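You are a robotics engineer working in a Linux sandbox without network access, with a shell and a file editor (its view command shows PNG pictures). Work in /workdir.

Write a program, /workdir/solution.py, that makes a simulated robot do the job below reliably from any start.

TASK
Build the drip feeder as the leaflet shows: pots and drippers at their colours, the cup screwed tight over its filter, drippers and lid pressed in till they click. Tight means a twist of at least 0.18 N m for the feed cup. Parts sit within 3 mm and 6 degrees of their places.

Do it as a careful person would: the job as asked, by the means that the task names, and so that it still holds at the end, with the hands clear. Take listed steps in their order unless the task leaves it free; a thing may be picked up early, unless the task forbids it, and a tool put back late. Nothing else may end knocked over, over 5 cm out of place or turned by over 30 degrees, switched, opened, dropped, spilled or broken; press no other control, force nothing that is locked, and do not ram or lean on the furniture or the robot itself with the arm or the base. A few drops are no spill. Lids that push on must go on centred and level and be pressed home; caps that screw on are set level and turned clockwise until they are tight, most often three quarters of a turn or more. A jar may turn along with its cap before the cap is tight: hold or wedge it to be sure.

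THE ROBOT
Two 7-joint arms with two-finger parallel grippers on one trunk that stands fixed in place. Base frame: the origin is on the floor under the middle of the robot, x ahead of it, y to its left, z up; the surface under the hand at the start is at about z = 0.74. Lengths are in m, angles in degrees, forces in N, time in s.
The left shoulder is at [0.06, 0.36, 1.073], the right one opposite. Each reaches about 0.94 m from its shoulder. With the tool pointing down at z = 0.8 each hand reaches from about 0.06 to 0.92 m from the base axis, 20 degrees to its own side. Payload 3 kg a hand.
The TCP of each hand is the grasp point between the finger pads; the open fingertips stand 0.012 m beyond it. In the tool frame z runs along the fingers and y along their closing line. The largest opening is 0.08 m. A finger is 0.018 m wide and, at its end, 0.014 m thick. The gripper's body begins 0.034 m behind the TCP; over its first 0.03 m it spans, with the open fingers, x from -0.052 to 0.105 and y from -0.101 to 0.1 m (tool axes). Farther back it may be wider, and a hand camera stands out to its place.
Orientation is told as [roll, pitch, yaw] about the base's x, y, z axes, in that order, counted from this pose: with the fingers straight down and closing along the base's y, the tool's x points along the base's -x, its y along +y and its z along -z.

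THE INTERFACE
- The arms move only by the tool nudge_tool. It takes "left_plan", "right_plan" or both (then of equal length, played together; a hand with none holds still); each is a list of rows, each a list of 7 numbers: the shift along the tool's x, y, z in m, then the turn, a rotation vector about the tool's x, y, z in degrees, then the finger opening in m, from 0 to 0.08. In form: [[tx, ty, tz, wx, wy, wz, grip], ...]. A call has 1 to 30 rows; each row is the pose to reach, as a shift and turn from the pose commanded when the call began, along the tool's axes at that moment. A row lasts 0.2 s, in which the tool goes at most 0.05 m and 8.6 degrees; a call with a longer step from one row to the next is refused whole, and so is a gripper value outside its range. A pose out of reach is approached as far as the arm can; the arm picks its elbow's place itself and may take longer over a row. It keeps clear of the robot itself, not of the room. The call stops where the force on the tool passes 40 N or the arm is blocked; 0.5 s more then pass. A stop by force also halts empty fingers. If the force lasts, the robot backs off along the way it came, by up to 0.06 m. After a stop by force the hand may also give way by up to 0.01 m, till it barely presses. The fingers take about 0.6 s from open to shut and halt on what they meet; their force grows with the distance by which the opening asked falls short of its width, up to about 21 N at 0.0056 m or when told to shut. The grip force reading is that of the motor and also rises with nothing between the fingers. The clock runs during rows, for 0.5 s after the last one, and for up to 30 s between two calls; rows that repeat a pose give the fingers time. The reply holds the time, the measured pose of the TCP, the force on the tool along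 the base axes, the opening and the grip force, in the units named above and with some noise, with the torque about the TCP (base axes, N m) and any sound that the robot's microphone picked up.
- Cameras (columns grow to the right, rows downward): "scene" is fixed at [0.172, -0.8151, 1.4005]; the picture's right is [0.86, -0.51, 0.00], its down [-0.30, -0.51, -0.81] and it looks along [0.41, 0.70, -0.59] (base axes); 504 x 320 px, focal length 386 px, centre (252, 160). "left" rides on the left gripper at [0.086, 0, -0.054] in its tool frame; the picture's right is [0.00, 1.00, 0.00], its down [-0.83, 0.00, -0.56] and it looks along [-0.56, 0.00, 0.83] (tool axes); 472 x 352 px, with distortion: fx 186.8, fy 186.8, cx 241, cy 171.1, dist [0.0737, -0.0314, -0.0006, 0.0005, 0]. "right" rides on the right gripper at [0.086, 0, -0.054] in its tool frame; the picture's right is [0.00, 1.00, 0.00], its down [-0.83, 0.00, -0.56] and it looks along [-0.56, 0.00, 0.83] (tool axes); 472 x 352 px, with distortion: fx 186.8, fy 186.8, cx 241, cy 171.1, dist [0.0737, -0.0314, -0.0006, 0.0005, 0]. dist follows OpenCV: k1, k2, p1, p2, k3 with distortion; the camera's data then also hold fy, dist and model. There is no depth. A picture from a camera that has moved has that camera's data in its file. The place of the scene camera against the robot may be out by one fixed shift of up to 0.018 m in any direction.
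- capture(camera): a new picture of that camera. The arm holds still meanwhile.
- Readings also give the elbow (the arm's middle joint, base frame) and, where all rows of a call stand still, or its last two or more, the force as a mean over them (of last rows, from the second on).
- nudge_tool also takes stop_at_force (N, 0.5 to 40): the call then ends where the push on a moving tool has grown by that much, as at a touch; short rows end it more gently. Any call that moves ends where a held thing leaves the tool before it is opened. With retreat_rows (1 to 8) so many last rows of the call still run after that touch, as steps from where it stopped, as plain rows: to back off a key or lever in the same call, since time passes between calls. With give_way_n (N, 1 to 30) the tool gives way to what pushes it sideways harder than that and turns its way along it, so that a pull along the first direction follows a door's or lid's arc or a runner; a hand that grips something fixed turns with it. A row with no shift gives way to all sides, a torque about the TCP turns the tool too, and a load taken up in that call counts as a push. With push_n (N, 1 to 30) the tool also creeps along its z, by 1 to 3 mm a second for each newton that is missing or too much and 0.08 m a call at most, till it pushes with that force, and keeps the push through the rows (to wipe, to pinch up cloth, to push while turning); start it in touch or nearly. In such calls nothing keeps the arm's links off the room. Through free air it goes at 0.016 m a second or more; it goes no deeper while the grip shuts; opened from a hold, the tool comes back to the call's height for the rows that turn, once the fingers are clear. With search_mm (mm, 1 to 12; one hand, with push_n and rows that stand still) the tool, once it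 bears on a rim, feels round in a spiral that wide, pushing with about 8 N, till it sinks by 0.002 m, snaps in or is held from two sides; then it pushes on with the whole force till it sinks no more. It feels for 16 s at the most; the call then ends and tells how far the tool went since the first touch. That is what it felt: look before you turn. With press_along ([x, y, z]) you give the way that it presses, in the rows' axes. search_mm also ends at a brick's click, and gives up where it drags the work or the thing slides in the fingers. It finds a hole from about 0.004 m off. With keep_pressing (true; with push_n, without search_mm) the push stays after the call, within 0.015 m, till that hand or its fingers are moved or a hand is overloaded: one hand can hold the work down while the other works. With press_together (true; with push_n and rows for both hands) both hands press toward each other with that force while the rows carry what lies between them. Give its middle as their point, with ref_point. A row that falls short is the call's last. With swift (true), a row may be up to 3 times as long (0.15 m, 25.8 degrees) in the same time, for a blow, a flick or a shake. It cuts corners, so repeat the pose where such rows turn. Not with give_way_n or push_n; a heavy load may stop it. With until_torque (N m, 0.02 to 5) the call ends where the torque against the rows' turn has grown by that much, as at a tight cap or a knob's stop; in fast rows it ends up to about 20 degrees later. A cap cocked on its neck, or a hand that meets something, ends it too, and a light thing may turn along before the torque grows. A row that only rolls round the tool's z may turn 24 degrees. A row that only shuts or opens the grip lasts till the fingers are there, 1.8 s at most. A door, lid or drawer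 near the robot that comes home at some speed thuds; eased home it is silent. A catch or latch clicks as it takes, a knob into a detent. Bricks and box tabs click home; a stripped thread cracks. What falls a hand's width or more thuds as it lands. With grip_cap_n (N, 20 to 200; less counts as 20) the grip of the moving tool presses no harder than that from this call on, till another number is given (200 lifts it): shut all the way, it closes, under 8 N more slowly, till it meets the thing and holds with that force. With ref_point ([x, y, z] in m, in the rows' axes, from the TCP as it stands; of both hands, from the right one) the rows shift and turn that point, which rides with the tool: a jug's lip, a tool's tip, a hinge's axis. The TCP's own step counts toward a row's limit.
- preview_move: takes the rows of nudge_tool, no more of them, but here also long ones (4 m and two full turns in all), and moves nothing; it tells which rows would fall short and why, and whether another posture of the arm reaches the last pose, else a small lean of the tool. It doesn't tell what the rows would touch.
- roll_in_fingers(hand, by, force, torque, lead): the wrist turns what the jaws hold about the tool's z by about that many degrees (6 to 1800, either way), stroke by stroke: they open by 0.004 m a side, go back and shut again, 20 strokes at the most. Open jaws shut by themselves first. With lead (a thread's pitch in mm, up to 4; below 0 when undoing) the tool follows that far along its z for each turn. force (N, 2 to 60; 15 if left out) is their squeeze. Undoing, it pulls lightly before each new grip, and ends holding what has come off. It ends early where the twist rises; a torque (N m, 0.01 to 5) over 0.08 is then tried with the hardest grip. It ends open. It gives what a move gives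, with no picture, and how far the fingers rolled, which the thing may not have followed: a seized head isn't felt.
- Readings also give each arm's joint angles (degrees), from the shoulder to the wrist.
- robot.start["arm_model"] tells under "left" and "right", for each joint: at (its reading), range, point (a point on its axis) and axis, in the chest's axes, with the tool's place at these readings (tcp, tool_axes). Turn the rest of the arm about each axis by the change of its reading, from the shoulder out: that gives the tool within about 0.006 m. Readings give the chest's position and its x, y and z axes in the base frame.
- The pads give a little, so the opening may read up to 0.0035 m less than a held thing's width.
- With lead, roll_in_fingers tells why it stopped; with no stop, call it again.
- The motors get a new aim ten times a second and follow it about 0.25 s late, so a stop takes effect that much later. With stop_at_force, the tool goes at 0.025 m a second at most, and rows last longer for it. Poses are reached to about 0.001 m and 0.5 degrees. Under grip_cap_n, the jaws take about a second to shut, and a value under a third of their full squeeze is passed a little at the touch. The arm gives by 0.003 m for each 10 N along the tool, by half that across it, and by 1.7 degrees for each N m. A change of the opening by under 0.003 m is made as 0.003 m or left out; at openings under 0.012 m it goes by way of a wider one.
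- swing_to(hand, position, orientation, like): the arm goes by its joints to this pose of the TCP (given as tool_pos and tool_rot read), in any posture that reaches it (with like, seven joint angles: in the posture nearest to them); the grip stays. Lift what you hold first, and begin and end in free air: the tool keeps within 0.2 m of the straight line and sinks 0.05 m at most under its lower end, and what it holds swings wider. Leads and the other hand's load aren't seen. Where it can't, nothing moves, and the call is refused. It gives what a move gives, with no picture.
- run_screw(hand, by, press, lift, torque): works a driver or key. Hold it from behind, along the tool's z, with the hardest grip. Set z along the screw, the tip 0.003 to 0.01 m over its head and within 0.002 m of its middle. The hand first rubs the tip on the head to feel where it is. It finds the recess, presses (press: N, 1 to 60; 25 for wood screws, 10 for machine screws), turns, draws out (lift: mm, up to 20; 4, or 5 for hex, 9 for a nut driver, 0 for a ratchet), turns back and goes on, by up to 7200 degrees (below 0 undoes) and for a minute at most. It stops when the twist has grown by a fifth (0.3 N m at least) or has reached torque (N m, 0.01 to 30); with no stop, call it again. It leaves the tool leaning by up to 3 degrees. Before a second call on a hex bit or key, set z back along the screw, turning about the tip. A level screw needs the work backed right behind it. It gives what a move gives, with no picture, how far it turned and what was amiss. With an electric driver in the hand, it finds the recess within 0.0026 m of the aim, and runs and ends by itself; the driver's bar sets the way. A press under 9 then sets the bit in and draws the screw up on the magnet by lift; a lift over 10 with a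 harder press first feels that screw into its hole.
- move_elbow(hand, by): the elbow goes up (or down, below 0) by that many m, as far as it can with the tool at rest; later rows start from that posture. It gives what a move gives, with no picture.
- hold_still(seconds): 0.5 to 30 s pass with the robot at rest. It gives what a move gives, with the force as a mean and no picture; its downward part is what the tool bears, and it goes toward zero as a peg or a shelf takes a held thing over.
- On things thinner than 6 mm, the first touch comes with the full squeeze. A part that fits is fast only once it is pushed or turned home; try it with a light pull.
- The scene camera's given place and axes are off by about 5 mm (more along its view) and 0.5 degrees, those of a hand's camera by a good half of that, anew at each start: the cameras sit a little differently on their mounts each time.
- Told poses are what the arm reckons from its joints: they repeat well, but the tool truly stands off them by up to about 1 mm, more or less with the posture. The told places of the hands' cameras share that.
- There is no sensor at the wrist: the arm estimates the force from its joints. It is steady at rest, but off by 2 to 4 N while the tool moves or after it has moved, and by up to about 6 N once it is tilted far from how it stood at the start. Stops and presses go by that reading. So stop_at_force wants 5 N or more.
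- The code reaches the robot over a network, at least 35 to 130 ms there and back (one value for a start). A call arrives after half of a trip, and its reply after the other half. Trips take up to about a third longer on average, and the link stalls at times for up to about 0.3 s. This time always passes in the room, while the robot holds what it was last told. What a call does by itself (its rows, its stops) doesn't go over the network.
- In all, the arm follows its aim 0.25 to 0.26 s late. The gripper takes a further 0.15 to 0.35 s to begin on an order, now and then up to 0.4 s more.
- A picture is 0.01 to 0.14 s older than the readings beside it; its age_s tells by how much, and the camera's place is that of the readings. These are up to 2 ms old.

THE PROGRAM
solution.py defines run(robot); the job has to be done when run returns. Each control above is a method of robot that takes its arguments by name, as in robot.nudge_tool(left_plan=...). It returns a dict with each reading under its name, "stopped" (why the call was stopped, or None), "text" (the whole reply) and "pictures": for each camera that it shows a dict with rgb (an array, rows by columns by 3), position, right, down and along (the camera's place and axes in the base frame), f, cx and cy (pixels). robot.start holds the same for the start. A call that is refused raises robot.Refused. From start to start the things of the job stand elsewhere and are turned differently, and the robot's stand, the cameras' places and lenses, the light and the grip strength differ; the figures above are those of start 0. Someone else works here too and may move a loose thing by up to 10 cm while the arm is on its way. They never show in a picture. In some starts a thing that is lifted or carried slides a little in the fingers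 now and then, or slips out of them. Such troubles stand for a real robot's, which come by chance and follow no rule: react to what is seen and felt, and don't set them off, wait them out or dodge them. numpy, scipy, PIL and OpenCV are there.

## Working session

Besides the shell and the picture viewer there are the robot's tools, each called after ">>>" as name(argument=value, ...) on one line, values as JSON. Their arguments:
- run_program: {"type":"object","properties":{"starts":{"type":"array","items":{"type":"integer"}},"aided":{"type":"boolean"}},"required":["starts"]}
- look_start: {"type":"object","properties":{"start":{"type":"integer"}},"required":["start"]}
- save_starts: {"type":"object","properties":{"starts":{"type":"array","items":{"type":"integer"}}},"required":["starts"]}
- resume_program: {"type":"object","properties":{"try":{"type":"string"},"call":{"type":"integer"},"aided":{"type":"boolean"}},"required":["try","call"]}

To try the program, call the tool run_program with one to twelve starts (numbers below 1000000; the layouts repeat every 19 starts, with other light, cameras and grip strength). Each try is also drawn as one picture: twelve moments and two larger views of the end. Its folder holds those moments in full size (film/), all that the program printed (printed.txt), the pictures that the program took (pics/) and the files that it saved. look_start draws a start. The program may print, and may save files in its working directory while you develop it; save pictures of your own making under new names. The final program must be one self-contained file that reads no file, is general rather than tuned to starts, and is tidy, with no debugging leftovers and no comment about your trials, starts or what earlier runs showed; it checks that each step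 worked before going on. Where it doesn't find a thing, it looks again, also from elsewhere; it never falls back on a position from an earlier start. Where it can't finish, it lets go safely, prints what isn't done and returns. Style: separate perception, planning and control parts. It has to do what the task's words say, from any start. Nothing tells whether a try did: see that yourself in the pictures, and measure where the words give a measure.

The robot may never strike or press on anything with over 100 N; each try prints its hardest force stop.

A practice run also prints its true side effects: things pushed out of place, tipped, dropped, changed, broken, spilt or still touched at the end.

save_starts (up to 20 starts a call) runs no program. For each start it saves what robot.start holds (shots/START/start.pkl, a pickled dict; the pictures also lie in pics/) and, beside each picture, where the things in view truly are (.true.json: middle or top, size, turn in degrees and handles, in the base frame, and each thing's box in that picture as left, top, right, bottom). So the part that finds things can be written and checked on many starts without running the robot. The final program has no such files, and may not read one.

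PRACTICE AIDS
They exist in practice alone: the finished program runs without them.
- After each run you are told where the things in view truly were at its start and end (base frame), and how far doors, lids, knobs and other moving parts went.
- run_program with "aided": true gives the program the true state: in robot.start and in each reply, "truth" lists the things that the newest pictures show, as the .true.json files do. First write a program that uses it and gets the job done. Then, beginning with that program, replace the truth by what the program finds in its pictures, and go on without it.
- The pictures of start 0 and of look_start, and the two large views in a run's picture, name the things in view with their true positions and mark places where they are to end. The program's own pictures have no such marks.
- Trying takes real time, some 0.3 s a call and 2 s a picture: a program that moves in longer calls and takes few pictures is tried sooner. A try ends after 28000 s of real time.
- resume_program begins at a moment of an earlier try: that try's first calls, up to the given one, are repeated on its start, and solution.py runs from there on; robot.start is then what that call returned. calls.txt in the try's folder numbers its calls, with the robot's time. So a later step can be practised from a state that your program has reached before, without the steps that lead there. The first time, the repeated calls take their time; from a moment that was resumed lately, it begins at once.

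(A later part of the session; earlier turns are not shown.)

```bash
cd /workdir/dev; cat parts/p4_search.py parts/p4_world.py
```

```text
LEVELS = TABLE_Z + np.cumsum([0.0, BOARD_THICKNESS, STAND_THICKNESS])
WORK_AREA = (0.25, 1.15), (-0.85, 0.85)


def level_under(point, things):
    """The height of the table, the board or the stand under a point."""
    slabs = [(thing.pose, thing.shape.solids[0]) for thing in things if thing.name in ("board", "stand")]
    return max([TABLE_Z] + [pose[2, 3] for pose, slab in slabs
                            if (np.abs(carry(inverse(pose @ slab.frame), point)[:2]) < slab.half[:2]).all()])


def resting(thing, point, level, tilt, bearing):
    """The pose with the middle over a point, the axis tilted toward a bearing and the lowest point on a level."""
    pose = shift(point[0], point[1]) @ turn(z=bearing) @ turn(y=tilt) @ shift(*-thing.shape.middle)
    return raised(pose, level - thing.at(pose).heights[0])


def level_grid(xs, ys, z):
    return np.stack([*np.meshgrid(xs, ys), np.full((len(ys), len(xs)), z)], axis=-1)


def peaks(image, grid, least, count):
    """The points of a grid at the highest local maxima of an image."""
    found = (image >= cv2.dilate(image, np.ones((7, 7)))) & (image > least)
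    return grid[found][np.argsort(-image[found])][:count]


def clear_sight(view, points, thing, others):
    """Whether each point is in the picture with nothing known in front of it, nor anything of the thing's look behind."""
    alike = {None, "print", thing.paint}
    clear, distances = view.frames(view.project(points)), np.linalg.norm(points - view.eye, axis=1)
    rays = (points - view.eye) / distances[:, None]
    for other in (*others, view.fingers):
        depth, first = other.shape.cast(other.pose, view.eye, rays)
        clear &= ~np.array([(other.paint if solid.paint in SHADES else solid.paint) in alike
                            for solid in other.shape.seen] + [False])[first]
        clear &= depth > distances - min(2 * thing.shape.reach, 0.08)
    return clear


def candidates(thing, views, others):
    """Places over the table where the views agree on a patch of the thing's paint, the likeliest first."""
    cell, size = 0.005, thing.shape.high - thing.shape.low
    grid = level_grid(*(np.arange(low, high, cell) for low, high in WORK_AREA), LEVELS[1] + min(size.min(), 0.05) / 2)
    votes, voters = np.zeros(grid.shape[:2], np.float32), 0.15
    for view in views:
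        pixels, steep = view.project(grid), -unit(grid - view.eye)[..., 2]
        weight = view.frames(pixels) * ramp(steep, 0.45, 0.9)
        painted = sample(view.paint(thing.paint), pixels) * weight
        some = painted > 0.05
        painted[some] *= clear_sight(view, grid[some], thing, others)
        votes, voters = votes + painted, voters + weight
    blur = np.sqrt(size[0] * size[1]) / 3 / cell
    votes = (votes / voters).astype(np.float32)
    patches = cv2.GaussianBlur(votes, (0, 0), blur) - 0.8 * cv2.GaussianBlur(votes, (0, 0), 2.5 * blur)
    return peaks(patches, grid, max(0.02, 0.2 * patches.max()), 6)


def best_views(thing, point, views, others, count=3):
    """The views that show the most around a point, from near and from above."""
    around = point + 0.6 * thing.shape.reach * level_grid(*[np.linspace(-1, 1, 5)] * 2, 0.0).reshape(-1, 3)
    worth = np.array([clear_sight(view, around, thing, others).mean() ** 2 * (view.eye - point)[2]
                      / np.linalg.norm(view.eye - point) ** 2 for view in views])
    return [views[k] for k in np.argsort(-worth)[:count] if worth[k] > 0.12 * worth.max()]


def guesses(thing, point, views, others):
    """Poses near a point whose silhouettes match the paints in the views, with their scores, the best first."""
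    shape, level = thing.shape, level_under(point, others)
    cell = shape.reach / (11 if thing.round else 30)
    half, slack = int(1.6 * shape.reach / cell), 9 if thing.round else 12
    steps = np.arange(-half - slack, half + slack + 1) * cell
    grid = level_grid(point[0] + steps, point[1] + steps, point[2])
    inner = grid[slack:-slack, slack:-slack]
    paints = np.array([thing.paint if solid.paint in SHADES else solid.paint for solid in shape.seen] + [None], object)
    sights = []
    for view in views:
        clear = clear_sight(view, grid.reshape(-1, 3), thing, others).reshape(grid.shape[:2])
        weight = (clear * unit(view.eye - point)[2]).astype(np.float32)
        maps = {paint: (sample(view.paint(paint), view.project(grid)) - 0.3) * weight
                for paint in set(paints) & set(PAINTS)}
        sights.append((view.eye, unit(inner.reshape(-1, 3) - view.eye), maps))

    tilts = {*thing.rests, 30, 55, 100} if thing.round and len(thing.rests) > 2 else thing.rests
    found = []
    for tilt in tilts:
        count = max(1, round(20 * np.sin(np.radians(tilt)))) if thing.round else 60
        for bearing in np.arange(count) * 360 / count:
            pose, score = resting(thing, point, level, tilt, bearing), 0.0
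            for eye, rays, maps in sights:
                first = shape.cast(pose, eye, rays)[1].reshape(inner.shape[:2])
                body = (first >= 0).astype(np.float32)
                rim = cv2.dilate(body, np.ones((5, 5))) - body
                for paint, painted in maps.items():
                    template = (paints == paint)[first] - 0.4 * rim * (paint == thing.paint)
                    score = score + cv2.matchTemplate(painted, template.astype(np.float32), cv2.TM_CCORR)
            row, column = np.unravel_index(score.argmax(), score.shape)
            moved = shift((column - slack) * cell, (row - slack) * cell) @ pose
            found.append((score.max() * (1.0 if tilt in thing.rests else 0.9), moved))
    return sorted(found, key=lambda guess: -guess[0])


def lying_still(thing):
    """The nearest pose in which a thing rests on a level, or None if it is far from any."""
    tilt = angle_between(thing.axis, UP)
    rest = min(thing.rests, key=lambda angle: abs(angle - tilt))
    level = LEVELS[np.abs(LEVELS - thing.heights[0]).argmin()]
    if abs(rest - tilt) > 12 or abs(level - thing.heights[0]) > 0.006:
        return None
    pointer = thing.axis if rest % 180 else thing.pose[:3, 0] * np.cos(np.radians(rest))
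    return resting(thing, thing.middle, level, rest, np.degrees(np.arctan2(pointer[1], pointer[0])))


def settle(thing, views, others, reaches=(6, 3, 2)):
    """Fits a loose thing, freely and as lying still; the free fit must be the clearly better one, and not afloat."""
    lean = 12.0 if thing.round else 2.0
    free = fit_pose(thing, views, others, [0.008, 0.008, 0.003, lean, lean, 12.0], reaches)
    skin = carry(free.pose, thing.shape.skin)
    afloat = abs(gaps(others, skin[None], np.zeros(len(skin)), 0.01).min()) > 0.004
    fits = [replace(free, doubt=0.25 if afloat else 0.1)]
    for start in lying_still(thing), lying_still(thing.at(free.pose)):
        if start is not None:
            fits.append(fit_pose(thing.at(start), views, others, [0.008, 0.008, 0.0005, 0.1, 0.1, 12.0], reaches))
    return max(fits, key=lambda fit: fit.share - fit.doubt)


def search(thing, views, others):
    """The best fit of a thing anywhere in the views, or None."""
    fits = []
    for point in candidates(thing, views, others):
        chosen, tried = best_views(thing, point, views, others), []
        found = guesses(thing, point, chosen, others) if chosen else []
        for score, pose in found:
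            pointer = pose[:3, 2] if thing.round else pose[:3, 0] + pose[:3, 2]
            if len(tried) < 5 and score > 0.6 * found[0][0] > 0 and all(angle_between(pointer, p) > 25 for p in tried):
                tried.append(pointer)
                fit = settle(thing.at(pose), chosen, others, (8, 4, 2))
                if fit.expected > 1.5 * thing.shape.reach and fit.share > 0.5:
                    fits.append(fit)
        if any(fit.share > 0.8 for fit in fits):
            break
    return max(fits, key=lambda fit: fit.merit, default=None)


def find_stand(view):
    """The stand, known by its row of three labels, and the labels' colours along it; None if it is not seen."""
    grid = level_grid(*(np.arange(low, high, 0.003) for low, high in WORK_AREA), LEVELS[2])
    pixels, patches, found = view.project(grid), [], []
    wood = cv2.GaussianBlur(sample(view.paint("mahogany"), pixels), (0, 0), 10)
    for colour in COLOURS:
        painted = cv2.GaussianBlur(sample(view.paint(colour), pixels), (0, 0), 4)
        patches.append([(colour, point) for point in peaks(painted * wood, grid, 0.005, 6)])
    for row in itertools.chain(*(itertools.permutations(three) for three in itertools.product(*patches))):
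        labels, (first, middle, last) = zip(*row)
        along = first - last
        if abs(np.linalg.norm(along) - 2 * SLOTS[0]) < 0.025 and np.linalg.norm((first + last) / 2 - middle) < 0.02:
            pose = shift(*(first + middle + last) / 3) @ turn(z=np.degrees(np.arctan2(-along[0], along[1])))
            stand = Thing("stand", stand_shape(labels), "mahogany", pose @ shift(x=-LABEL_X))
            fit = fit_pose(stand, [view], (), [0.01, 0.01, 0.005, 0.5, 0.5, 4.0], (8, 5, 3, 2))
            found.append((fit.share, stand.at(fit.pose), labels))
    best = max(found, key=lambda entry: entry[0], default=[0.0])
    return best[1:] if best[0] > 0.45 else None


def find_leaflet(views, board):
    """The leaflet stands behind the board: it is where print fills its face and ends at its edges."""
    across, up = (a.ravel() for a in np.meshgrid(np.arange(-0.255, 0.26, 0.01), np.arange(-0.0375, 0.2, 0.015)))
    face = carry(turn(y=20), np.c_[0 * up, across, up])
    signs = np.where((np.abs(across) < 0.21) & (up > 0), 1.0, -1.0)
    places = level_grid(np.arange(0.13, 0.35, 0.005), np.arange(-0.55, 0.55, 0.008), -BOARD_THICKNESS).reshape(-1, 3)
    scores = 0.0
    for view in views:
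        printed = (view.paint("print") - 0.35) * view.unhindered()
        scores += sample(printed, view.project(carry(board.pose, places[:, None] + face))) @ signs
    return Thing("leaflet", leaflet_shape(), "print", board.pose @ shift(*places[scores.argmax()]))


def balance_colours(views, board):
    """Sets a camera's colour balance from the bare ends of the board."""
    ends = level_grid(np.linspace(-0.14, 0.14, 15), np.outer((1, -1), np.linspace(0.19, 0.35, 9)).ravel(), 0.0)
    colours = []
    for view in views:
        points = carry(board.pose, ends.reshape(-1, 3))
        colours += list(sample(view.rgb, view.project(points)[None])[0][clear_sight(view, points, board, ())])
    if len(colours) > 30:
        views[0].camera.balance = BOARD_RGB / np.median(colours, axis=0)


BASE_SPREADS = 0.003, 0.003, 0.0005, 0.3, 0.3, 0.5      # how far what a part is fitted to may seem to have moved


def fit_held(part, view, held):
    """The pose of a part in the tool frame: as it was grasped, unless the picture shows that it has slid."""
    there = part.at(view.tool @ held)
    kept = fit_pose(there, [view], (), [0.0008, 0.0002, 0.0005, 0.4, 0.4, 0.4], (4, 2, 2), view.tool, 0.5)
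    slid = fit_pose(there, [view], (), [0.006, 0.001, 0.006, 3.0, 12.0, 3.0], (16, 10, 6, 3, 2), view.tool, 0.5)
    return inverse(view.tool) @ (slid if slid.share > max(kept.share + 0.12, 0.45) else kept).pose


def misplacement(part, pose):
    """How far, and by what angle, a part at a pose is off its seat."""
    home = part.at(part.home)
    angle = angle_between(pose[:3, 2], home.axis) if part.round else np.linalg.norm(rotation_vector(inverse(home.pose) @ pose))
    return np.linalg.norm(part.at(pose).middle - home.middle), angle


class Scene:
    """What is known of the things on the table."""

    def __init__(self, stand, labels):
        self.stand, self.leaflet = stand, Thing("leaflet", leaflet_shape())
        self.board = Thing("board", board_shape(), "tan", stand.pose @ shift(BOARD_X, 0.0, -STAND_THICKNESS))
        self.pots = [pot_part(colour, stand, slot) for colour, slot in zip(labels, SLOTS)]
        self.rail = rail_part(stand)
        self.drippers = [dripper_part(colour, self.rail, slot) for colour, slot in zip(labels, SLOTS)]
        self.filter, self.cup = filter_part(self.rail), cup_part(self.rail)
        self.lid = lid_part(self.cup)
        self.parts = [*self.pots, self.rail, *self.drippers, self.filter, self.cup, self.lid]     # in the leaflet's order

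    def known(self, *without):
        return [thing for thing in (self.stand, self.board, self.leaflet, *self.parts)
                if thing.pose is not None and thing not in without]

    def loose_near(self, point, distance, *without):
        near = [thing for thing in self.known(*without) if thing in self.parts and not thing.fitted
                and np.linalg.norm(thing.middle - point) < distance + thing.shape.reach]
        return sorted(near, key=lambda thing: np.linalg.norm(thing.middle - point))

    def put(self, thing, pose):
        """Sets the pose of a thing and of all that is fitted to it."""
        thing.pose = pose
        for part in self.parts:
            if part.fitted and part.base is thing:
                self.put(part, part.home)

    def remeasure(self, thing, views, spreads, hidden_by=()):
        """Fits a thing that should be where it was; gives whether the views bear that out."""
        fit = fit_pose(thing, views, [*self.known(thing), *hidden_by], spreads, (7, 4, 2, 2))
        if fit.share > 0.45 and fit.seen > 0.02:
            self.put(thing, fit.pose)
        return fit.share > 0.45 and fit.seen > 0.02

    def gone(self, part, view):
        """Whether a view shows the place of a loose part well, but not the part."""
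        fit = fit_pose(part, [view], self.known(part), [0.004, 0.004, 0.001, 2.0, 2.0, 4.0], (6, 3, 2))
        return fit.expected > 3 * part.shape.reach and fit.share < 0.3

    def seated(self, part, views):
        """Whether the views show a part in its seat; how deep it sits there is felt rather than seen."""
        fit = fit_pose(part.at(part.home), views, self.known(part), [0.001, 0.001, 0.0002, 0.5, 0.5, 0.3], (5, 3, 2))
        return fit.share > 0.4 and misplacement(part, fit.pose)[0] < 0.003

    def search(self, parts, views):
        """Looks for parts in views, the largest first."""
        for part in sorted(parts, key=lambda part: -part.shape.reach):
            fit = search(part, views, self.known(part))
            part.pose = None if fit is None else fit.pose
```

```bash
cd /workdir/dev; cat parts/p5_arm.py parts/p6_plan.py
```

```text
# ======================================================================================
# Planning
# ======================================================================================

FINGERS_DOWN = turn(y=180)
WRIST = 0.21        # how far the wrist lies behind the TCP
CEILING = 1.13      # the highest place of a tool, for a shelf hangs over the table
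HOVER = 0.085       # how far above its work a hand arrives and leaves
STROKE = 0.04       # the last part of that way, which is straight down


def tool_pose(position, orientation):
    pose = shift(*position)
    pose[:3, :3] = Rotation.from_euler("xyz", orientation, degrees=True).as_matrix()
    return pose @ FINGERS_DOWN


class Arm:
    """Kinematics of one arm; postures are rows of seven joint angles in radians."""

    def __init__(self, start, hand):
        model, chest = start["arm_model"][hand], np.array(start["chest axes"]).T
        self.side = 1 if hand == "left" else -1
        self.zero = np.radians(model["at"])
        self.low, self.high = np.radians(model["range"]).T
        self.points = np.array(model["point"]) @ chest.T + start["chest position"]
        self.axes = unit(np.array(model["axis"]) @ chest.T)
        self.tool = shift(*(chest @ model["tcp"] + start["chest position"]))
        self.tool[:3, :3] = Rotation.from_matrix(chest @ np.array(model["tool_axes"]).T).as_matrix()
        self.skews = np.array([np.cross(np.eye(3), axis) for axis in self.axes])

    def forward(self, postures):
        """Tool poses, joint points and joint axes."""
        moved, points, axes = np.tile(np.eye(4), (len(postures), 1, 1)), [], []
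        for joint, skew in enumerate(self.skews):
            rotation = moved[:, :3, :3]
            points.append(rotation @ self.points[joint] + moved[:, :3, 3])
            axes.append(rotation @ self.axes[joint])
            angle = (postures[:, joint] - self.zero[joint])[:, None, None]
            moved[:, :3, :3] = rotation @ (np.eye(3) + np.sin(angle) * skew + (1 - np.cos(angle)) * skew @ skew)
            moved[:, :3, 3] = points[-1] - moved[:, :3, :3] @ self.points[joint]
        return moved @ self.tool, np.stack(points, axis=1), np.stack(axes, axis=1)

    def plain_postures(self, poses):
        """Elbow-up postures that roughly face the poses."""
        wrist = poses[:, :3, 3] - WRIST * poses[:, :3, 2] - self.points[0]
        bearing = np.arctan2(wrist[:, 1], wrist[:, 0])
        yaw = np.arctan2(-poses[:, 0, 1], poses[:, 1, 1])
        middle = (self.low[6] + self.high[6]) / 2
        postures = np.tile(np.radians([0.0, 10.0, 0.0, 115.0, 0.0, 60.0, 0.0]), (len(poses), 1))
        postures[:, 0] = -self.side * bearing
        postures[:, 6] = (self.side * (yaw - bearing) - middle + np.pi) % (2 * np.pi) + middle - np.pi
        return postures

    def solve(self, poses, near=None):
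        """Postures for a stack of tool poses, and their strain, which is infinite out of reach."""
        postures = self.plain_postures(poses) if near is None else np.array(np.broadcast_to(near, (len(poses), 7)))
        middle, half = (self.low + self.high) / 2, (self.high - self.low) / 2
        for step in range(24):
            tools, points, axes = self.forward(postures)
            twist = Rotation.from_matrix(poses[:, :3, :3] @ tools[:, :3, :3].transpose(0, 2, 1)).as_rotvec()
            miss = np.c_[poses[:, :3, 3] - tools[:, :3, 3], 0.3 * twist]
            columns = np.concatenate([np.cross(axes, tools[:, None, :3, 3] - points), 0.3 * axes], axis=2)
            jacobian = columns.transpose(0, 2, 1)
            ease = np.zeros_like(postures)
            if near is None and step < 18:
                ease = -0.5 * ((postures - middle) / half) ** 7 - postures * [0, 0, 0.15, 0, 0.1, 0, 0]
            pull = np.linalg.solve(jacobian @ columns + 1e-4 * np.eye(6), miss[..., None] - jacobian @ ease[..., None])
            change = ease + (columns @ pull)[..., 0]
            change *= 0.4 / np.maximum(np.abs(change).max(axis=1, keepdims=True), 0.4)
            postures = np.clip(postures + change, self.low, self.high)
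        margins = np.degrees(np.minimum(postures - self.low, self.high - postures))
        margins[:, 3] = np.minimum(margins[:, 3], 2 * (np.degrees(postures[:, 3]) - 32.0))
        strain = (np.maximum(1 - margins / 45.0, 0.0) ** 2).sum(axis=1) * 3 + 0.15 * (postures[:, [2, 4]] ** 2).sum(axis=1)
        return postures, np.where((np.linalg.norm(miss, axis=1) < 0.001) & (margins.min(axis=1) > 6.0), strain, np.inf)

    def forearm_gaps(self, postures, things):
        points = self.forward(postures)[1]
        shares = np.array([0.0, 0.2, 0.4, 0.7])[None, :, None]
        centres = points[:, 4, None] * (1 - shares) + points[:, 3, None] * shares
        return gaps(things, centres, np.full(4, 0.075), 0.05).min(axis=1)

    def drawn_in(self, poses):
        """Tool poses moved toward the shoulder as far as they lie beyond easy reach."""
        outward = poses[:, :3, 3] - WRIST * poses[:, :3, 2] - self.points[0]
        moved = poses.copy()
        moved[:, :2, 3] -= unit(outward[:, :2]) * np.maximum(np.linalg.norm(outward, axis=1, keepdims=True) - 0.785, 0.0)
        return moved

    def reach_down(self, poses, things):
        """Poses and postures that hover over tool poses, and the strain of going down from there."""
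        hovers = self.drawn_in(raised(poses, HOVER))
        postures, strain = self.solve(hovers)
        live = np.flatnonzero(np.isfinite(strain))
        for height in (STROKE, 0.0) if len(live) else ():
            lower, more = self.solve(raised(poses[live], height), postures[live])
            smooth = (np.abs(lower - postures[live]).max(axis=1) < 0.6) & (self.forearm_gaps(lower, things) > 0.015)
            strain[live] += np.where(smooth, more, np.inf)
        return hovers, postures, strain / 3


def gaps(things, points, radii, within):
    """For each row of balls its least gap to the table and to each solid near by, at most `within`."""
    found = [np.minimum((points[..., 2] - radii).min(axis=1) - TABLE_Z, within)]
    count, points = points.shape[1], points.reshape(-1, 3)
    radii = np.tile(radii, len(found[0]))
    lows, highs = (np.ascontiguousarray(points.T + sign * (radii + within)) for sign in (-1, 1))
    for thing in things if len(points) else ():
        skin = carry(thing.pose, thing.shape.corners)
        near = np.flatnonzero(lows[2] < skin[:, 2].max())
        for axis in 0, 1:
            near = near[(lows[axis, near] < skin[:, axis].max()) & (highs[axis, near] > skin[:, axis].min())]
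        local = carry(inverse(thing.pose), points[near])
        for solid, back in zip(thing.shape.solids if len(near) else (), thing.shape.backs):
            found.append(np.full(len(found[0]), within))
            np.minimum.at(found[-1], near // count, solid.distance(carry(back, local)) - radii[near])
    return np.stack(found, axis=1)


def crowding(things, tools, body, least, enough):
    """A cost for each tool pose that grows as the balls of a body come near things; infinite under the least gap."""
    room = gaps(things, carry(tools, body[:, :3]), body[:, 3], enough)
    return np.where(room.min(axis=1) < least, np.inf, ((1 - room / enough) ** 2).sum(axis=1))


SPINS = np.array([turn(z=angle) for angle in range(0, 360, 15)])
PAD_OFFSETS = (0.0, 0.002), (0.0, 0.006), (0.0, 0.008), (0.0035, 0.006), (-0.0035, 0.006)   # of a site, in tool x and z


@dataclass
class Grasps:
    """Ways to hold a part. Each has a row of tool poses, in the part's frame, that its roundness makes alike."""
    frames: np.ndarray
    widths: np.ndarray
    costs: np.ndarray
    fitting: np.ndarray     # whether the part can be put into its seat when held so

    def __getitem__(self, chosen):
        return Grasps(self.frames[chosen], self.widths[chosen], self.costs[chosen], self.fitting[chosen])


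def all_grasps(part):
    spins = SPINS if part.round else SPINS[:1]
    rows = [(spins @ site.frame @ turn(y=lean) @ FINGERS_DOWN @ shift(-x, 0.0, -z), site.width,
             site.cost + (z / 0.008) ** 3 + 100 * abs(x), abs(lean) <= site.steepest)
            for site in part.sites for lean in site.leans for x, z in PAD_OFFSETS]
    return Grasps(*map(np.array, zip(*rows)))


def single_grasp(part, held, width):
    """The grasp in which a part has a given pose in the tool frame."""
    frames = (SPINS if part.round else SPINS[:1]) @ inverse(held)
    return Grasps(frames[None], np.array([width]), np.zeros(1), np.ones(1, bool))


def from_above(part, height, width):
    """The grasp with the tool straight over a round part, at a height above its foot."""
    return single_grasp(part, inverse(shift(z=height) @ FINGERS_DOWN), width)


def turns_between(poses, pose):
    """The angle from each of a stack of poses to one pose."""
    return np.degrees(np.arccos(np.clip(((poses[..., :3, :3] * pose[:3, :3]).sum(axis=(-1, -2)) - 1) / 2, -1, 1)))


@dataclass
class Stance:
    """How a hand stands at its work."""
    hand: str
    cost: float
    tool: np.ndarray
    opening: float
    rise: float             # how far above its pose the part is let go
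    hover: np.ndarray
    posture: np.ndarray     # of the arm as it hovers


class Station:
    """A part at one pose, with the cost for each hand to take or leave it there in each grasp.

    A grasp that has been chosen already is given slack: it may have that much less room, and is known to suit the part.
    """

    def __init__(self, arms, part, grasps, things, drop=0.0, slack=0.0):
        self.part, self.hands, self.tools, self.slack = part, list(arms), part.pose @ grasps.frames, slack
        self.openings, self.rises = np.zeros((2, *self.tools.shape[:2]))
        upward = self.tools[..., 2, :3].clip(-1, 1)
        lean, roll = np.degrees(np.arccos(-upward[..., 2])), np.degrees(np.arcsin(np.abs(upward[..., 1])))
        costs = np.where((lean < 85) & (roll < 40), (lean / 35) ** 2 + (roll / 25) ** 2, np.inf)
        for tool in part.failures:
            costs += 6 * (turns_between(self.tools, tool) < 14) * (np.abs(self.tools - tool)[..., :3, 3].max(-1) < 0.008)
        costs += self.fit_fingers(np.isfinite(costs), grasps.widths, things, drop)
        self.tools[..., 2, 3] += self.rises
        for height in 0.0, STROKE / 2, STROKE:
            live = np.isfinite(costs)
            crowded = crowding(things + self.own(0.0), raised(self.tools[live], height), PALM_BALLS, 0.003 - slack, 0.02)
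            costs[live] += crowded if height == 0 else np.where(np.isfinite(crowded), 0.0, np.inf)

        live, shape = np.isfinite(costs), (len(arms), *costs.shape)
        self.costs, self.hovers, self.postures = np.full(shape, np.inf), np.zeros((*shape, 4, 4)), np.zeros((*shape, 7))
        for number, arm in enumerate(arms.values() if live.any() else ()):
            self.hovers[number, live], self.postures[number, live], strain = arm.reach_down(self.tools[live], things)
            self.costs[number, live] = costs[live] + strain

    def own(self, rise):
        return [] if self.slack else [self.part.at(raised(self.part.pose, rise))]

    def fit_fingers(self, live, widths, things, drop):
        """Chooses how far the fingers open and how far above its pose the part is let go; gives the cost."""
        best, least = np.full(live.shape, np.inf), 0.001 - self.slack
        for width, margin, rise in itertools.product(set(widths), (0.007, 0.003), np.arange(0.0, drop + 0.001, 0.004)):
            chosen, opening = live & (widths == width)[:, None], min(width + 2 * margin, 0.08)
            fingers, costs = finger_balls(opening), np.full(live.shape, np.inf)
            costs[chosen] = crowding(things, raised(self.tools[chosen], rise),
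                                     np.vstack([fingers, finger_balls(width - 0.002)]), least, 0.008)
            costs += 80 * rise + 200 * (0.007 - margin)
            for height in 0.0, 0.012, 0.026, STROKE:
                better = costs < best
                clear = crowding(things + self.own(rise), raised(self.tools[better], rise + height), fingers, least, 0.002)
                costs[better] += np.where(np.isfinite(clear), 0.0, np.inf)
            better = costs < best
            best[better], self.openings[better], self.rises[better] = costs[better], opening, rise
        return best

    def stance(self, number=0, grasp=0, near=None):
        """The best stance of a hand in a grasp; with `near`, one that the tool reaches from there with little turn."""
        costs = self.costs[number, grasp]
        if near is not None:
            turns = turns_between(self.tools[grasp], near)
            costs = np.where(turns < 35, costs + turns / 10, np.inf)
        best = grasp, costs.argmin()
        return Stance(self.hands[number], costs.min(), self.tools[best], self.openings[best], self.rises[best],
                      self.hovers[number][best], self.postures[number][best])


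@dataclass
class Transfer:
    """A part is taken in a grasp and set down at a goal, which is its seat if the transfer is final."""
    cost: float
    pick: Stance = None
    grasp: Grasps = None
    goal: np.ndarray = None
    final: bool = False


def best_transfer(grasps, start, end, final):
    usable = grasps.fitting | (not final)
    costs = start.costs.min(axis=2) + end.costs.min(axis=2) + np.where(usable, grasps.costs, np.inf)
    number, grasp = np.unravel_index(costs.argmin(), costs.shape)
    return Transfer(costs[number, grasp], start.stance(number, grasp), grasps[[grasp]], end.part.pose, final)


def free_spots(part, board, things, count):
    """Roomy places on the table in front of the board, near a part."""
    points = carry(board.pose, level_grid([-0.22, -0.28], np.arange(-0.3, 0.31, 0.05), 0.0).reshape(-1, 3))
    room = np.min([np.linalg.norm((points - thing.middle)[:, :2], axis=1) - thing.shape.reach
                   for thing in things if isinstance(thing, Part)] + [np.full(len(points), 0.2)], axis=0)
    worth = np.where(room > min(part.shape.reach, 0.06) + 0.02, room, -np.inf)
    worth, spots = worth - 0.15 * np.linalg.norm(points - part.middle, axis=1), []
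    while len(spots) < count and np.isfinite(worth.max()):
        spots.append(points[worth.argmax()])
        worth[np.linalg.norm(points - spots[-1], axis=1) < 0.14] = -np.inf
    return spots


def stopovers(part, board, things):
    """Pairs of a pose in which a part may be let go on the table and the pose in which it then lies."""
    for spot, bearing in itertools.product(free_spots(part, board, things, 2), range(0, 360, 45)):
        if part.stands and (bearing == 0 or not part.round):
            yield (resting(part, spot, TABLE_Z, 0, bearing),) * 2
        if part.round:
            rest = resting(part, spot, TABLE_Z, part.rests[1], bearing)
            yield rest, rest
            if angle_between(part.axis, UP) > part.rests[1] + 60:
                yield resting(part, spot, TABLE_Z, part.rests[1] + 30, bearing), rest


def plain_releases(part, held, board, things):
    """Poses on the table for a held part with the tool straight down, however the part then leans."""
    for spot, yaw in itertools.product(free_spots(part, board, things, 3), (0, 60, -60)):
        tool = shift(*spot) @ turn(z=yaw) @ FINGERS_DOWN
        yield raised(tool @ held, TABLE_Z - min(part.at(tool @ held).heights[0], spot[2] - FINGERTIP - 0.002))


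def plan_transfer(arms, part, board, things, aside=False):
    """The next transfer of a part: to its seat, or to a stopover if that is much easier or it is to go aside."""
    grasps = all_grasps(part)
    start, seat = Station(arms, part, grasps, things), Station(arms, part.at(part.home), grasps, things, part.drop)
    best = Transfer(np.inf) if aside else best_transfer(grasps, start, seat, True)
    if best.cost < 7 or not np.isfinite(start.costs).any():
        return best
    for release, rest in stopovers(part, board, things):
        stop = Station(arms, part.at(release), grasps, things)
        first = best_transfer(grasps, start, stop, False)
        if first.cost < best.cost and not aside:
            stop = stop if rest is release else Station(arms, part.at(rest), grasps, things)
            first.cost += min(best_transfer(grasps, stop, seat, True).cost, 60 + angle_between(rest[:3, 2], UP))
        best = min(best, first, key=lambda transfer: transfer.cost)
    return best


def plan_route(arm, start, goal, body, things):
    """Postures that lead from one posture to another with a body kept clear: straight, or else higher and nearer."""
    ends, routes = np.array([start, goal]), []
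    tools = arm.forward(ends)[0]
    rooms = gaps(things, carry(tools, body[:, :3]), body[:, 3], 0.04).min(axis=1)
    for height, farthest in [(0.0, 1.0), *itertools.product((0.92, 0.97, 1.02, 1.07, 1.11), (1.0, 0.62, 0.5))]:
        lifted = tools.copy()
        lifted[:, 2, 3], lifted[:, 0, 3] = np.maximum(tools[:, 2, 3], height), np.minimum(tools[:, 0, 3], farthest)
        needed = np.linalg.norm((lifted - tools)[:, :3, 3], axis=1) > 0.01
        vias, strain = arm.solve(arm.drawn_in(lifted), ends)
        if np.isfinite(strain[needed]).all():
            corners = np.array([start, *vias[needed], goal])
            postures = np.vstack([np.linspace(a, b, 6 + int(12 * np.abs(b - a).max()))
                                  for a, b in itertools.pairwise(corners)])
            way = arm.forward(postures)[0]
            room = np.minimum(gaps(things, carry(way, body[:, :3]), body[:, 3], 0.04).min(axis=1),
                              arm.forearm_gaps(postures, things))
            room = np.minimum(room, CEILING + 0.07 - way[:, 2, 3])
            away = np.linalg.norm(way[:, None, :3, 3] - tools[:, :3, 3], axis=2)
            lack = np.maximum(np.minimum((0.8 * rooms + 0.3 * away).min(axis=1), 0.04) - room, 0.0).max()
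            length = np.linalg.norm(np.diff(way[:, :3, 3], axis=0), axis=1).sum()
            routes.append((100 * lack + length + 0.05 * needed.sum(), room.min(), corners))
            if lack == 0 and not needed.any():
                break
    _, room, corners = min(routes, key=lambda route: route[0])
    if room < min(0.005, rooms.min() - 0.002):
        raise Trouble("no clear way was found for the arm")
    return np.vstack([np.linspace(a, b, 2 + int(np.abs(b - a)[:6].max() / 0.9))[1:] for a, b in itertools.pairwise(corners)])


def plan_viewpoint(arm, camera, target, yaw, slant, distance, things):
    """A tool pose and posture from which a hand's camera looks down at a target, past its fingers; None if there is none."""
    offsets = np.array(list(itertools.product((0, 15, -15, 30, -30, 50, -50), (0, 8, 16, 24, 32), (0.0, 0.05))))
    tools = []
    for more_yaw, more_slant, farther in offsets:
        tool = turn(z=yaw + more_yaw) @ turn(y=22 - slant - more_slant) @ FINGERS_DOWN
        aim = carry(tool @ camera.mount @ turn(x=12), (0.0, 0.0, distance + farther))
        tools.append(shift(*(target - aim)) @ tool)
    tools = np.array(tools)
    postures, costs = arm.solve(tools)
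    costs += np.abs(offsets) @ (1 / 30, 1 / 10, 20) + np.where(tools[:, 2, 3] < CEILING, 0.0, np.inf)
    costs += crowding(things, tools, np.vstack([finger_balls(0.08), PALM_BALLS]), 0.03, 0.04)
    return (tools[costs.argmin()], postures[costs.argmin()]) if np.isfinite(costs.min()) else None
```

```bash
cd /workdir/dev; cat parts/p7_control.py
```

```text
# ======================================================================================
# Control
# ======================================================================================

class Slipped(Trouble):
    """The held thing has left the fingers."""


class Hands:
    """Moves the arms and keeps the newest readings."""

    def __init__(self, robot):
        self.robot, self.readings, self.clicks = robot, dict(robot.start), 0
        self.asked = {hand: min(self.width(hand), 0.08) for hand in HANDS}

    def tool(self, hand):
        return tool_pose(self.readings[hand + "_tool_pos"], self.readings[hand + "_tool_rot"])

    def posture(self, hand):
        return np.radians(self.readings[hand + "_joint angles"])

    def width(self, hand):
        return self.readings[hand + "_grip_width"]

    def call(self, name, **arguments):
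        try:
            reply = getattr(self.robot, name)(**arguments)
        except self.robot.Refused as refusal:
            raise Trouble(f"{name} was refused: {refusal}") from None
        self.readings.update(reply)
        self.clicks += any(line.startswith("heard") and ("snap" in line or "click" in line)
                           for line in reply["text"].splitlines())
        if "left the tool" in (reply.get("stopped") or ""):
            raise Slipped("it slipped out of the fingers")
        return reply

    def nudge(self, hand, steps, **options):
        rows = [[*map(float, step), float(self.asked[hand])] for step in steps]
        return self.call("nudge_tool", **{hand + "_plan": rows}, **options)["stopped"]

    def slide(self, hand, goal, speed, **options):
        """Goes straight to a pose, easing in and out, and settles there; gives why it was stopped, if it was."""
        step = inverse(self.tool(hand)) @ goal
        step = np.r_[step[:3, 3], rotation_vector(step)]
        length = max(np.linalg.norm(step[:3]) / (0.2 * speed), np.linalg.norm(step[3:]) / 4.0)
        count = int(np.clip(np.ceil(length), 1, 28))
        shares = (1 - np.cos(np.pi * np.arange(1, count + 1) / count)) / 2
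        return self.nudge(hand, np.outer([*shares, 1, 1], step), **options)

    def move(self, hand, goal, speed=0.08, within=0.002):
        """Slides to a pose through free air."""
        for _ in range(3):
            stopped = self.slide(hand, goal, speed)
            miss = np.linalg.norm(self.tool(hand)[:3, 3] - goal[:3, 3])
            if stopped or miss < within:
                break
        if stopped or miss > 0.005:
            raise Trouble(f"the {hand} hand ended {1000 * miss:.0f} mm short ({stopped})")

    def lower(self, hand, goal, speed=0.014, force=7.0):
        """Slides down to a pose, or to a touch that resists a firmer push too; gives how far above the tool stayed."""
        for pace, push in (speed, force), (0.005, force + 5.0):
            stopped = self.slide(hand, goal, pace, stop_at_force=push)
            short = self.tool(hand)[2, 3] - goal[2, 3]
            if not stopped or short < 0.003:
                break
        return short

    def downward(self, hand):
        return self.tool(hand)[:3, :3].T @ -UP

    def press(self, hand, depth, force):
        """Bears slowly down, through the arm's give, with at most about that force, and eases off again."""
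        start, down = self.tool(hand)[2, 3], np.r_[self.downward(hand), 0.0, 0.0, 0.0]
        if not self.nudge(hand, np.outer([*np.linspace(0.0, depth, 17)[1:], depth, depth], down), stop_at_force=force):
            given = depth - (start - self.tool(hand)[2, 3])
            self.nudge(hand, np.outer([0.5, 1.0, 1.0], -0.9 * given * down))

    def feel_in(self, hand):
        """From a touch on a rim, feels round for the opening."""
        self.nudge(hand, np.zeros((3, 6)), push_n=9.0, search_mm=3.5, press_along=self.downward(hand).tolist())

    def probe(self, hand, goal, height):
        """Comes down from a height at places round a goal, without any turn, until nothing stops the tool there."""
        for x, y in (0.002, 0.0), (-0.002, 0.0), (0.0, 0.002), (0.0, -0.002), (0.004, 0.0), (-0.004, 0.0):
            self.move(hand, raised(self.tool(hand), height - (self.tool(hand) - goal)[2, 3]), 0.03)
            self.move(hand, shift(x, y, height) @ goal, 0.03, 0.0005)
            if self.lower(hand, shift(x, y) @ goal) < 0.0035:
                return

    def swing(self, hand, goal, posture):
        orientation = Rotation.from_matrix((goal @ FINGERS_DOWN)[:3, :3]).as_euler("xyz", degrees=True)
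        stopped = self.call("swing_to", hand=hand, position=goal[:3, 3].tolist(), orientation=orientation.tolist(),
                            like=np.degrees(posture).tolist())["stopped"]
        if stopped:
            raise Trouble(f"the {hand} arm was stopped on its way ({stopped})")

    def grip(self, hand, opening):
        if abs(opening - self.asked[hand]) > 0.001:
            self.asked[hand] = opening
            self.nudge(hand, np.zeros((1, 6)))
        return self.width(hand)

    def roll(self, hand, angle, torque):
        """Screws what lies between the jaws; gives how far they rolled and whether the torque was reached."""
        reply = self.call("roll_in_fingers", hand=hand, by=angle, force=20.0, torque=torque, lead=THREAD_PITCH_MM)
        self.asked[hand] = min(self.width(hand), 0.08)
        return reply["fingers rolled"], "rose to the torque" in reply["text"]

    def picture(self, hand):
        return self.robot.capture(camera=hand)["pictures"][hand]


class Pilot:
    """Takes the hands, and what they hold, from place to place among known things."""

    def __init__(self, robot):
        self.hands = Hands(robot)
        self.arms = {hand: Arm(robot.start, hand) for hand in HANDS}
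        self.cameras = {hand: Camera(robot.start["pictures"][hand], self.hands.tool(hand)) for hand in HANDS}
        self.hand, self.parked = "right", set()     # the hand at work, and those that are out of the way
        self.work = None                            # the tool pose that the hand has come down toward

    def travel(self, hand, goal, posture, things, load=np.zeros((0, 3))):
        """Swings to a pose, with the other arm out of the way; the load is given as points in the tool frame."""
        self.rise()
        self.park(HANDS[1 - HANDS.index(hand)], things)
        self.hand = hand
        self.parked.discard(hand)
        self.follow(hand, goal, posture, things, load)

    def follow(self, hand, goal, posture, things, load=np.zeros((0, 3))):
        arm = self.arms[hand]
        body = np.vstack([finger_balls(self.hands.width(hand)), PALM_BALLS, np.c_[load, np.zeros(len(load))]])
        route = plan_route(arm, self.hands.posture(hand), posture, body, things)
        for tool, joints in zip([*arm.forward(route)[0][:-1], goal], route):
            self.hands.swing(hand, tool, joints)
        self.hands.nudge(hand, np.zeros((1, 6)))

    def park(self, hand, things):
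        if hand not in self.parked:
            arm = self.arms[hand]
            tool = tool_pose((0.35, 0.52 * arm.side, 1.08), (0, 0, 0))
            self.follow(hand, tool, arm.solve(tool[None])[0][0], things)
            self.parked.add(hand)

    def poise(self, work, height, within=0.002):
        """Comes down from hovering to a height over a tool pose."""
        self.work = work
        self.hands.move(self.hand, raised(work, height), within=within)

    def rise(self):
        """Goes straight up from the work, if the hand is down at it, and back to hovering."""
        if self.work is not None:
            tool = self.hands.tool(self.hand)
            foot = raised(tool, (self.work - tool)[2, 3])
            if (tool - foot)[2, 3] < STROKE - 0.002:
                self.hands.move(self.hand, raised(foot, STROKE), 0.05)
            self.hands.move(self.hand, self.arms[self.hand].drawn_in(raised(foot, HOVER)[None])[0])
            self.work = None

    def view(self, hand):
        return View(self.cameras[hand], self.hands.picture(hand), round(self.hands.width(hand), 4))

    def look(self, hand, target, yaw, slant, distance, things):
        """A list with one view of a target, or with none if the arm finds no way to it."""
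        viewpoint = plan_viewpoint(self.arms[hand], self.cameras[hand], np.array(target), yaw, slant, distance, things)
        if viewpoint is None:
            return []
        with suppress(Trouble):
            self.travel(hand, *viewpoint, things)
            self.hands.grip(hand, 0.08)
            return [self.view(hand)]
        return []
```

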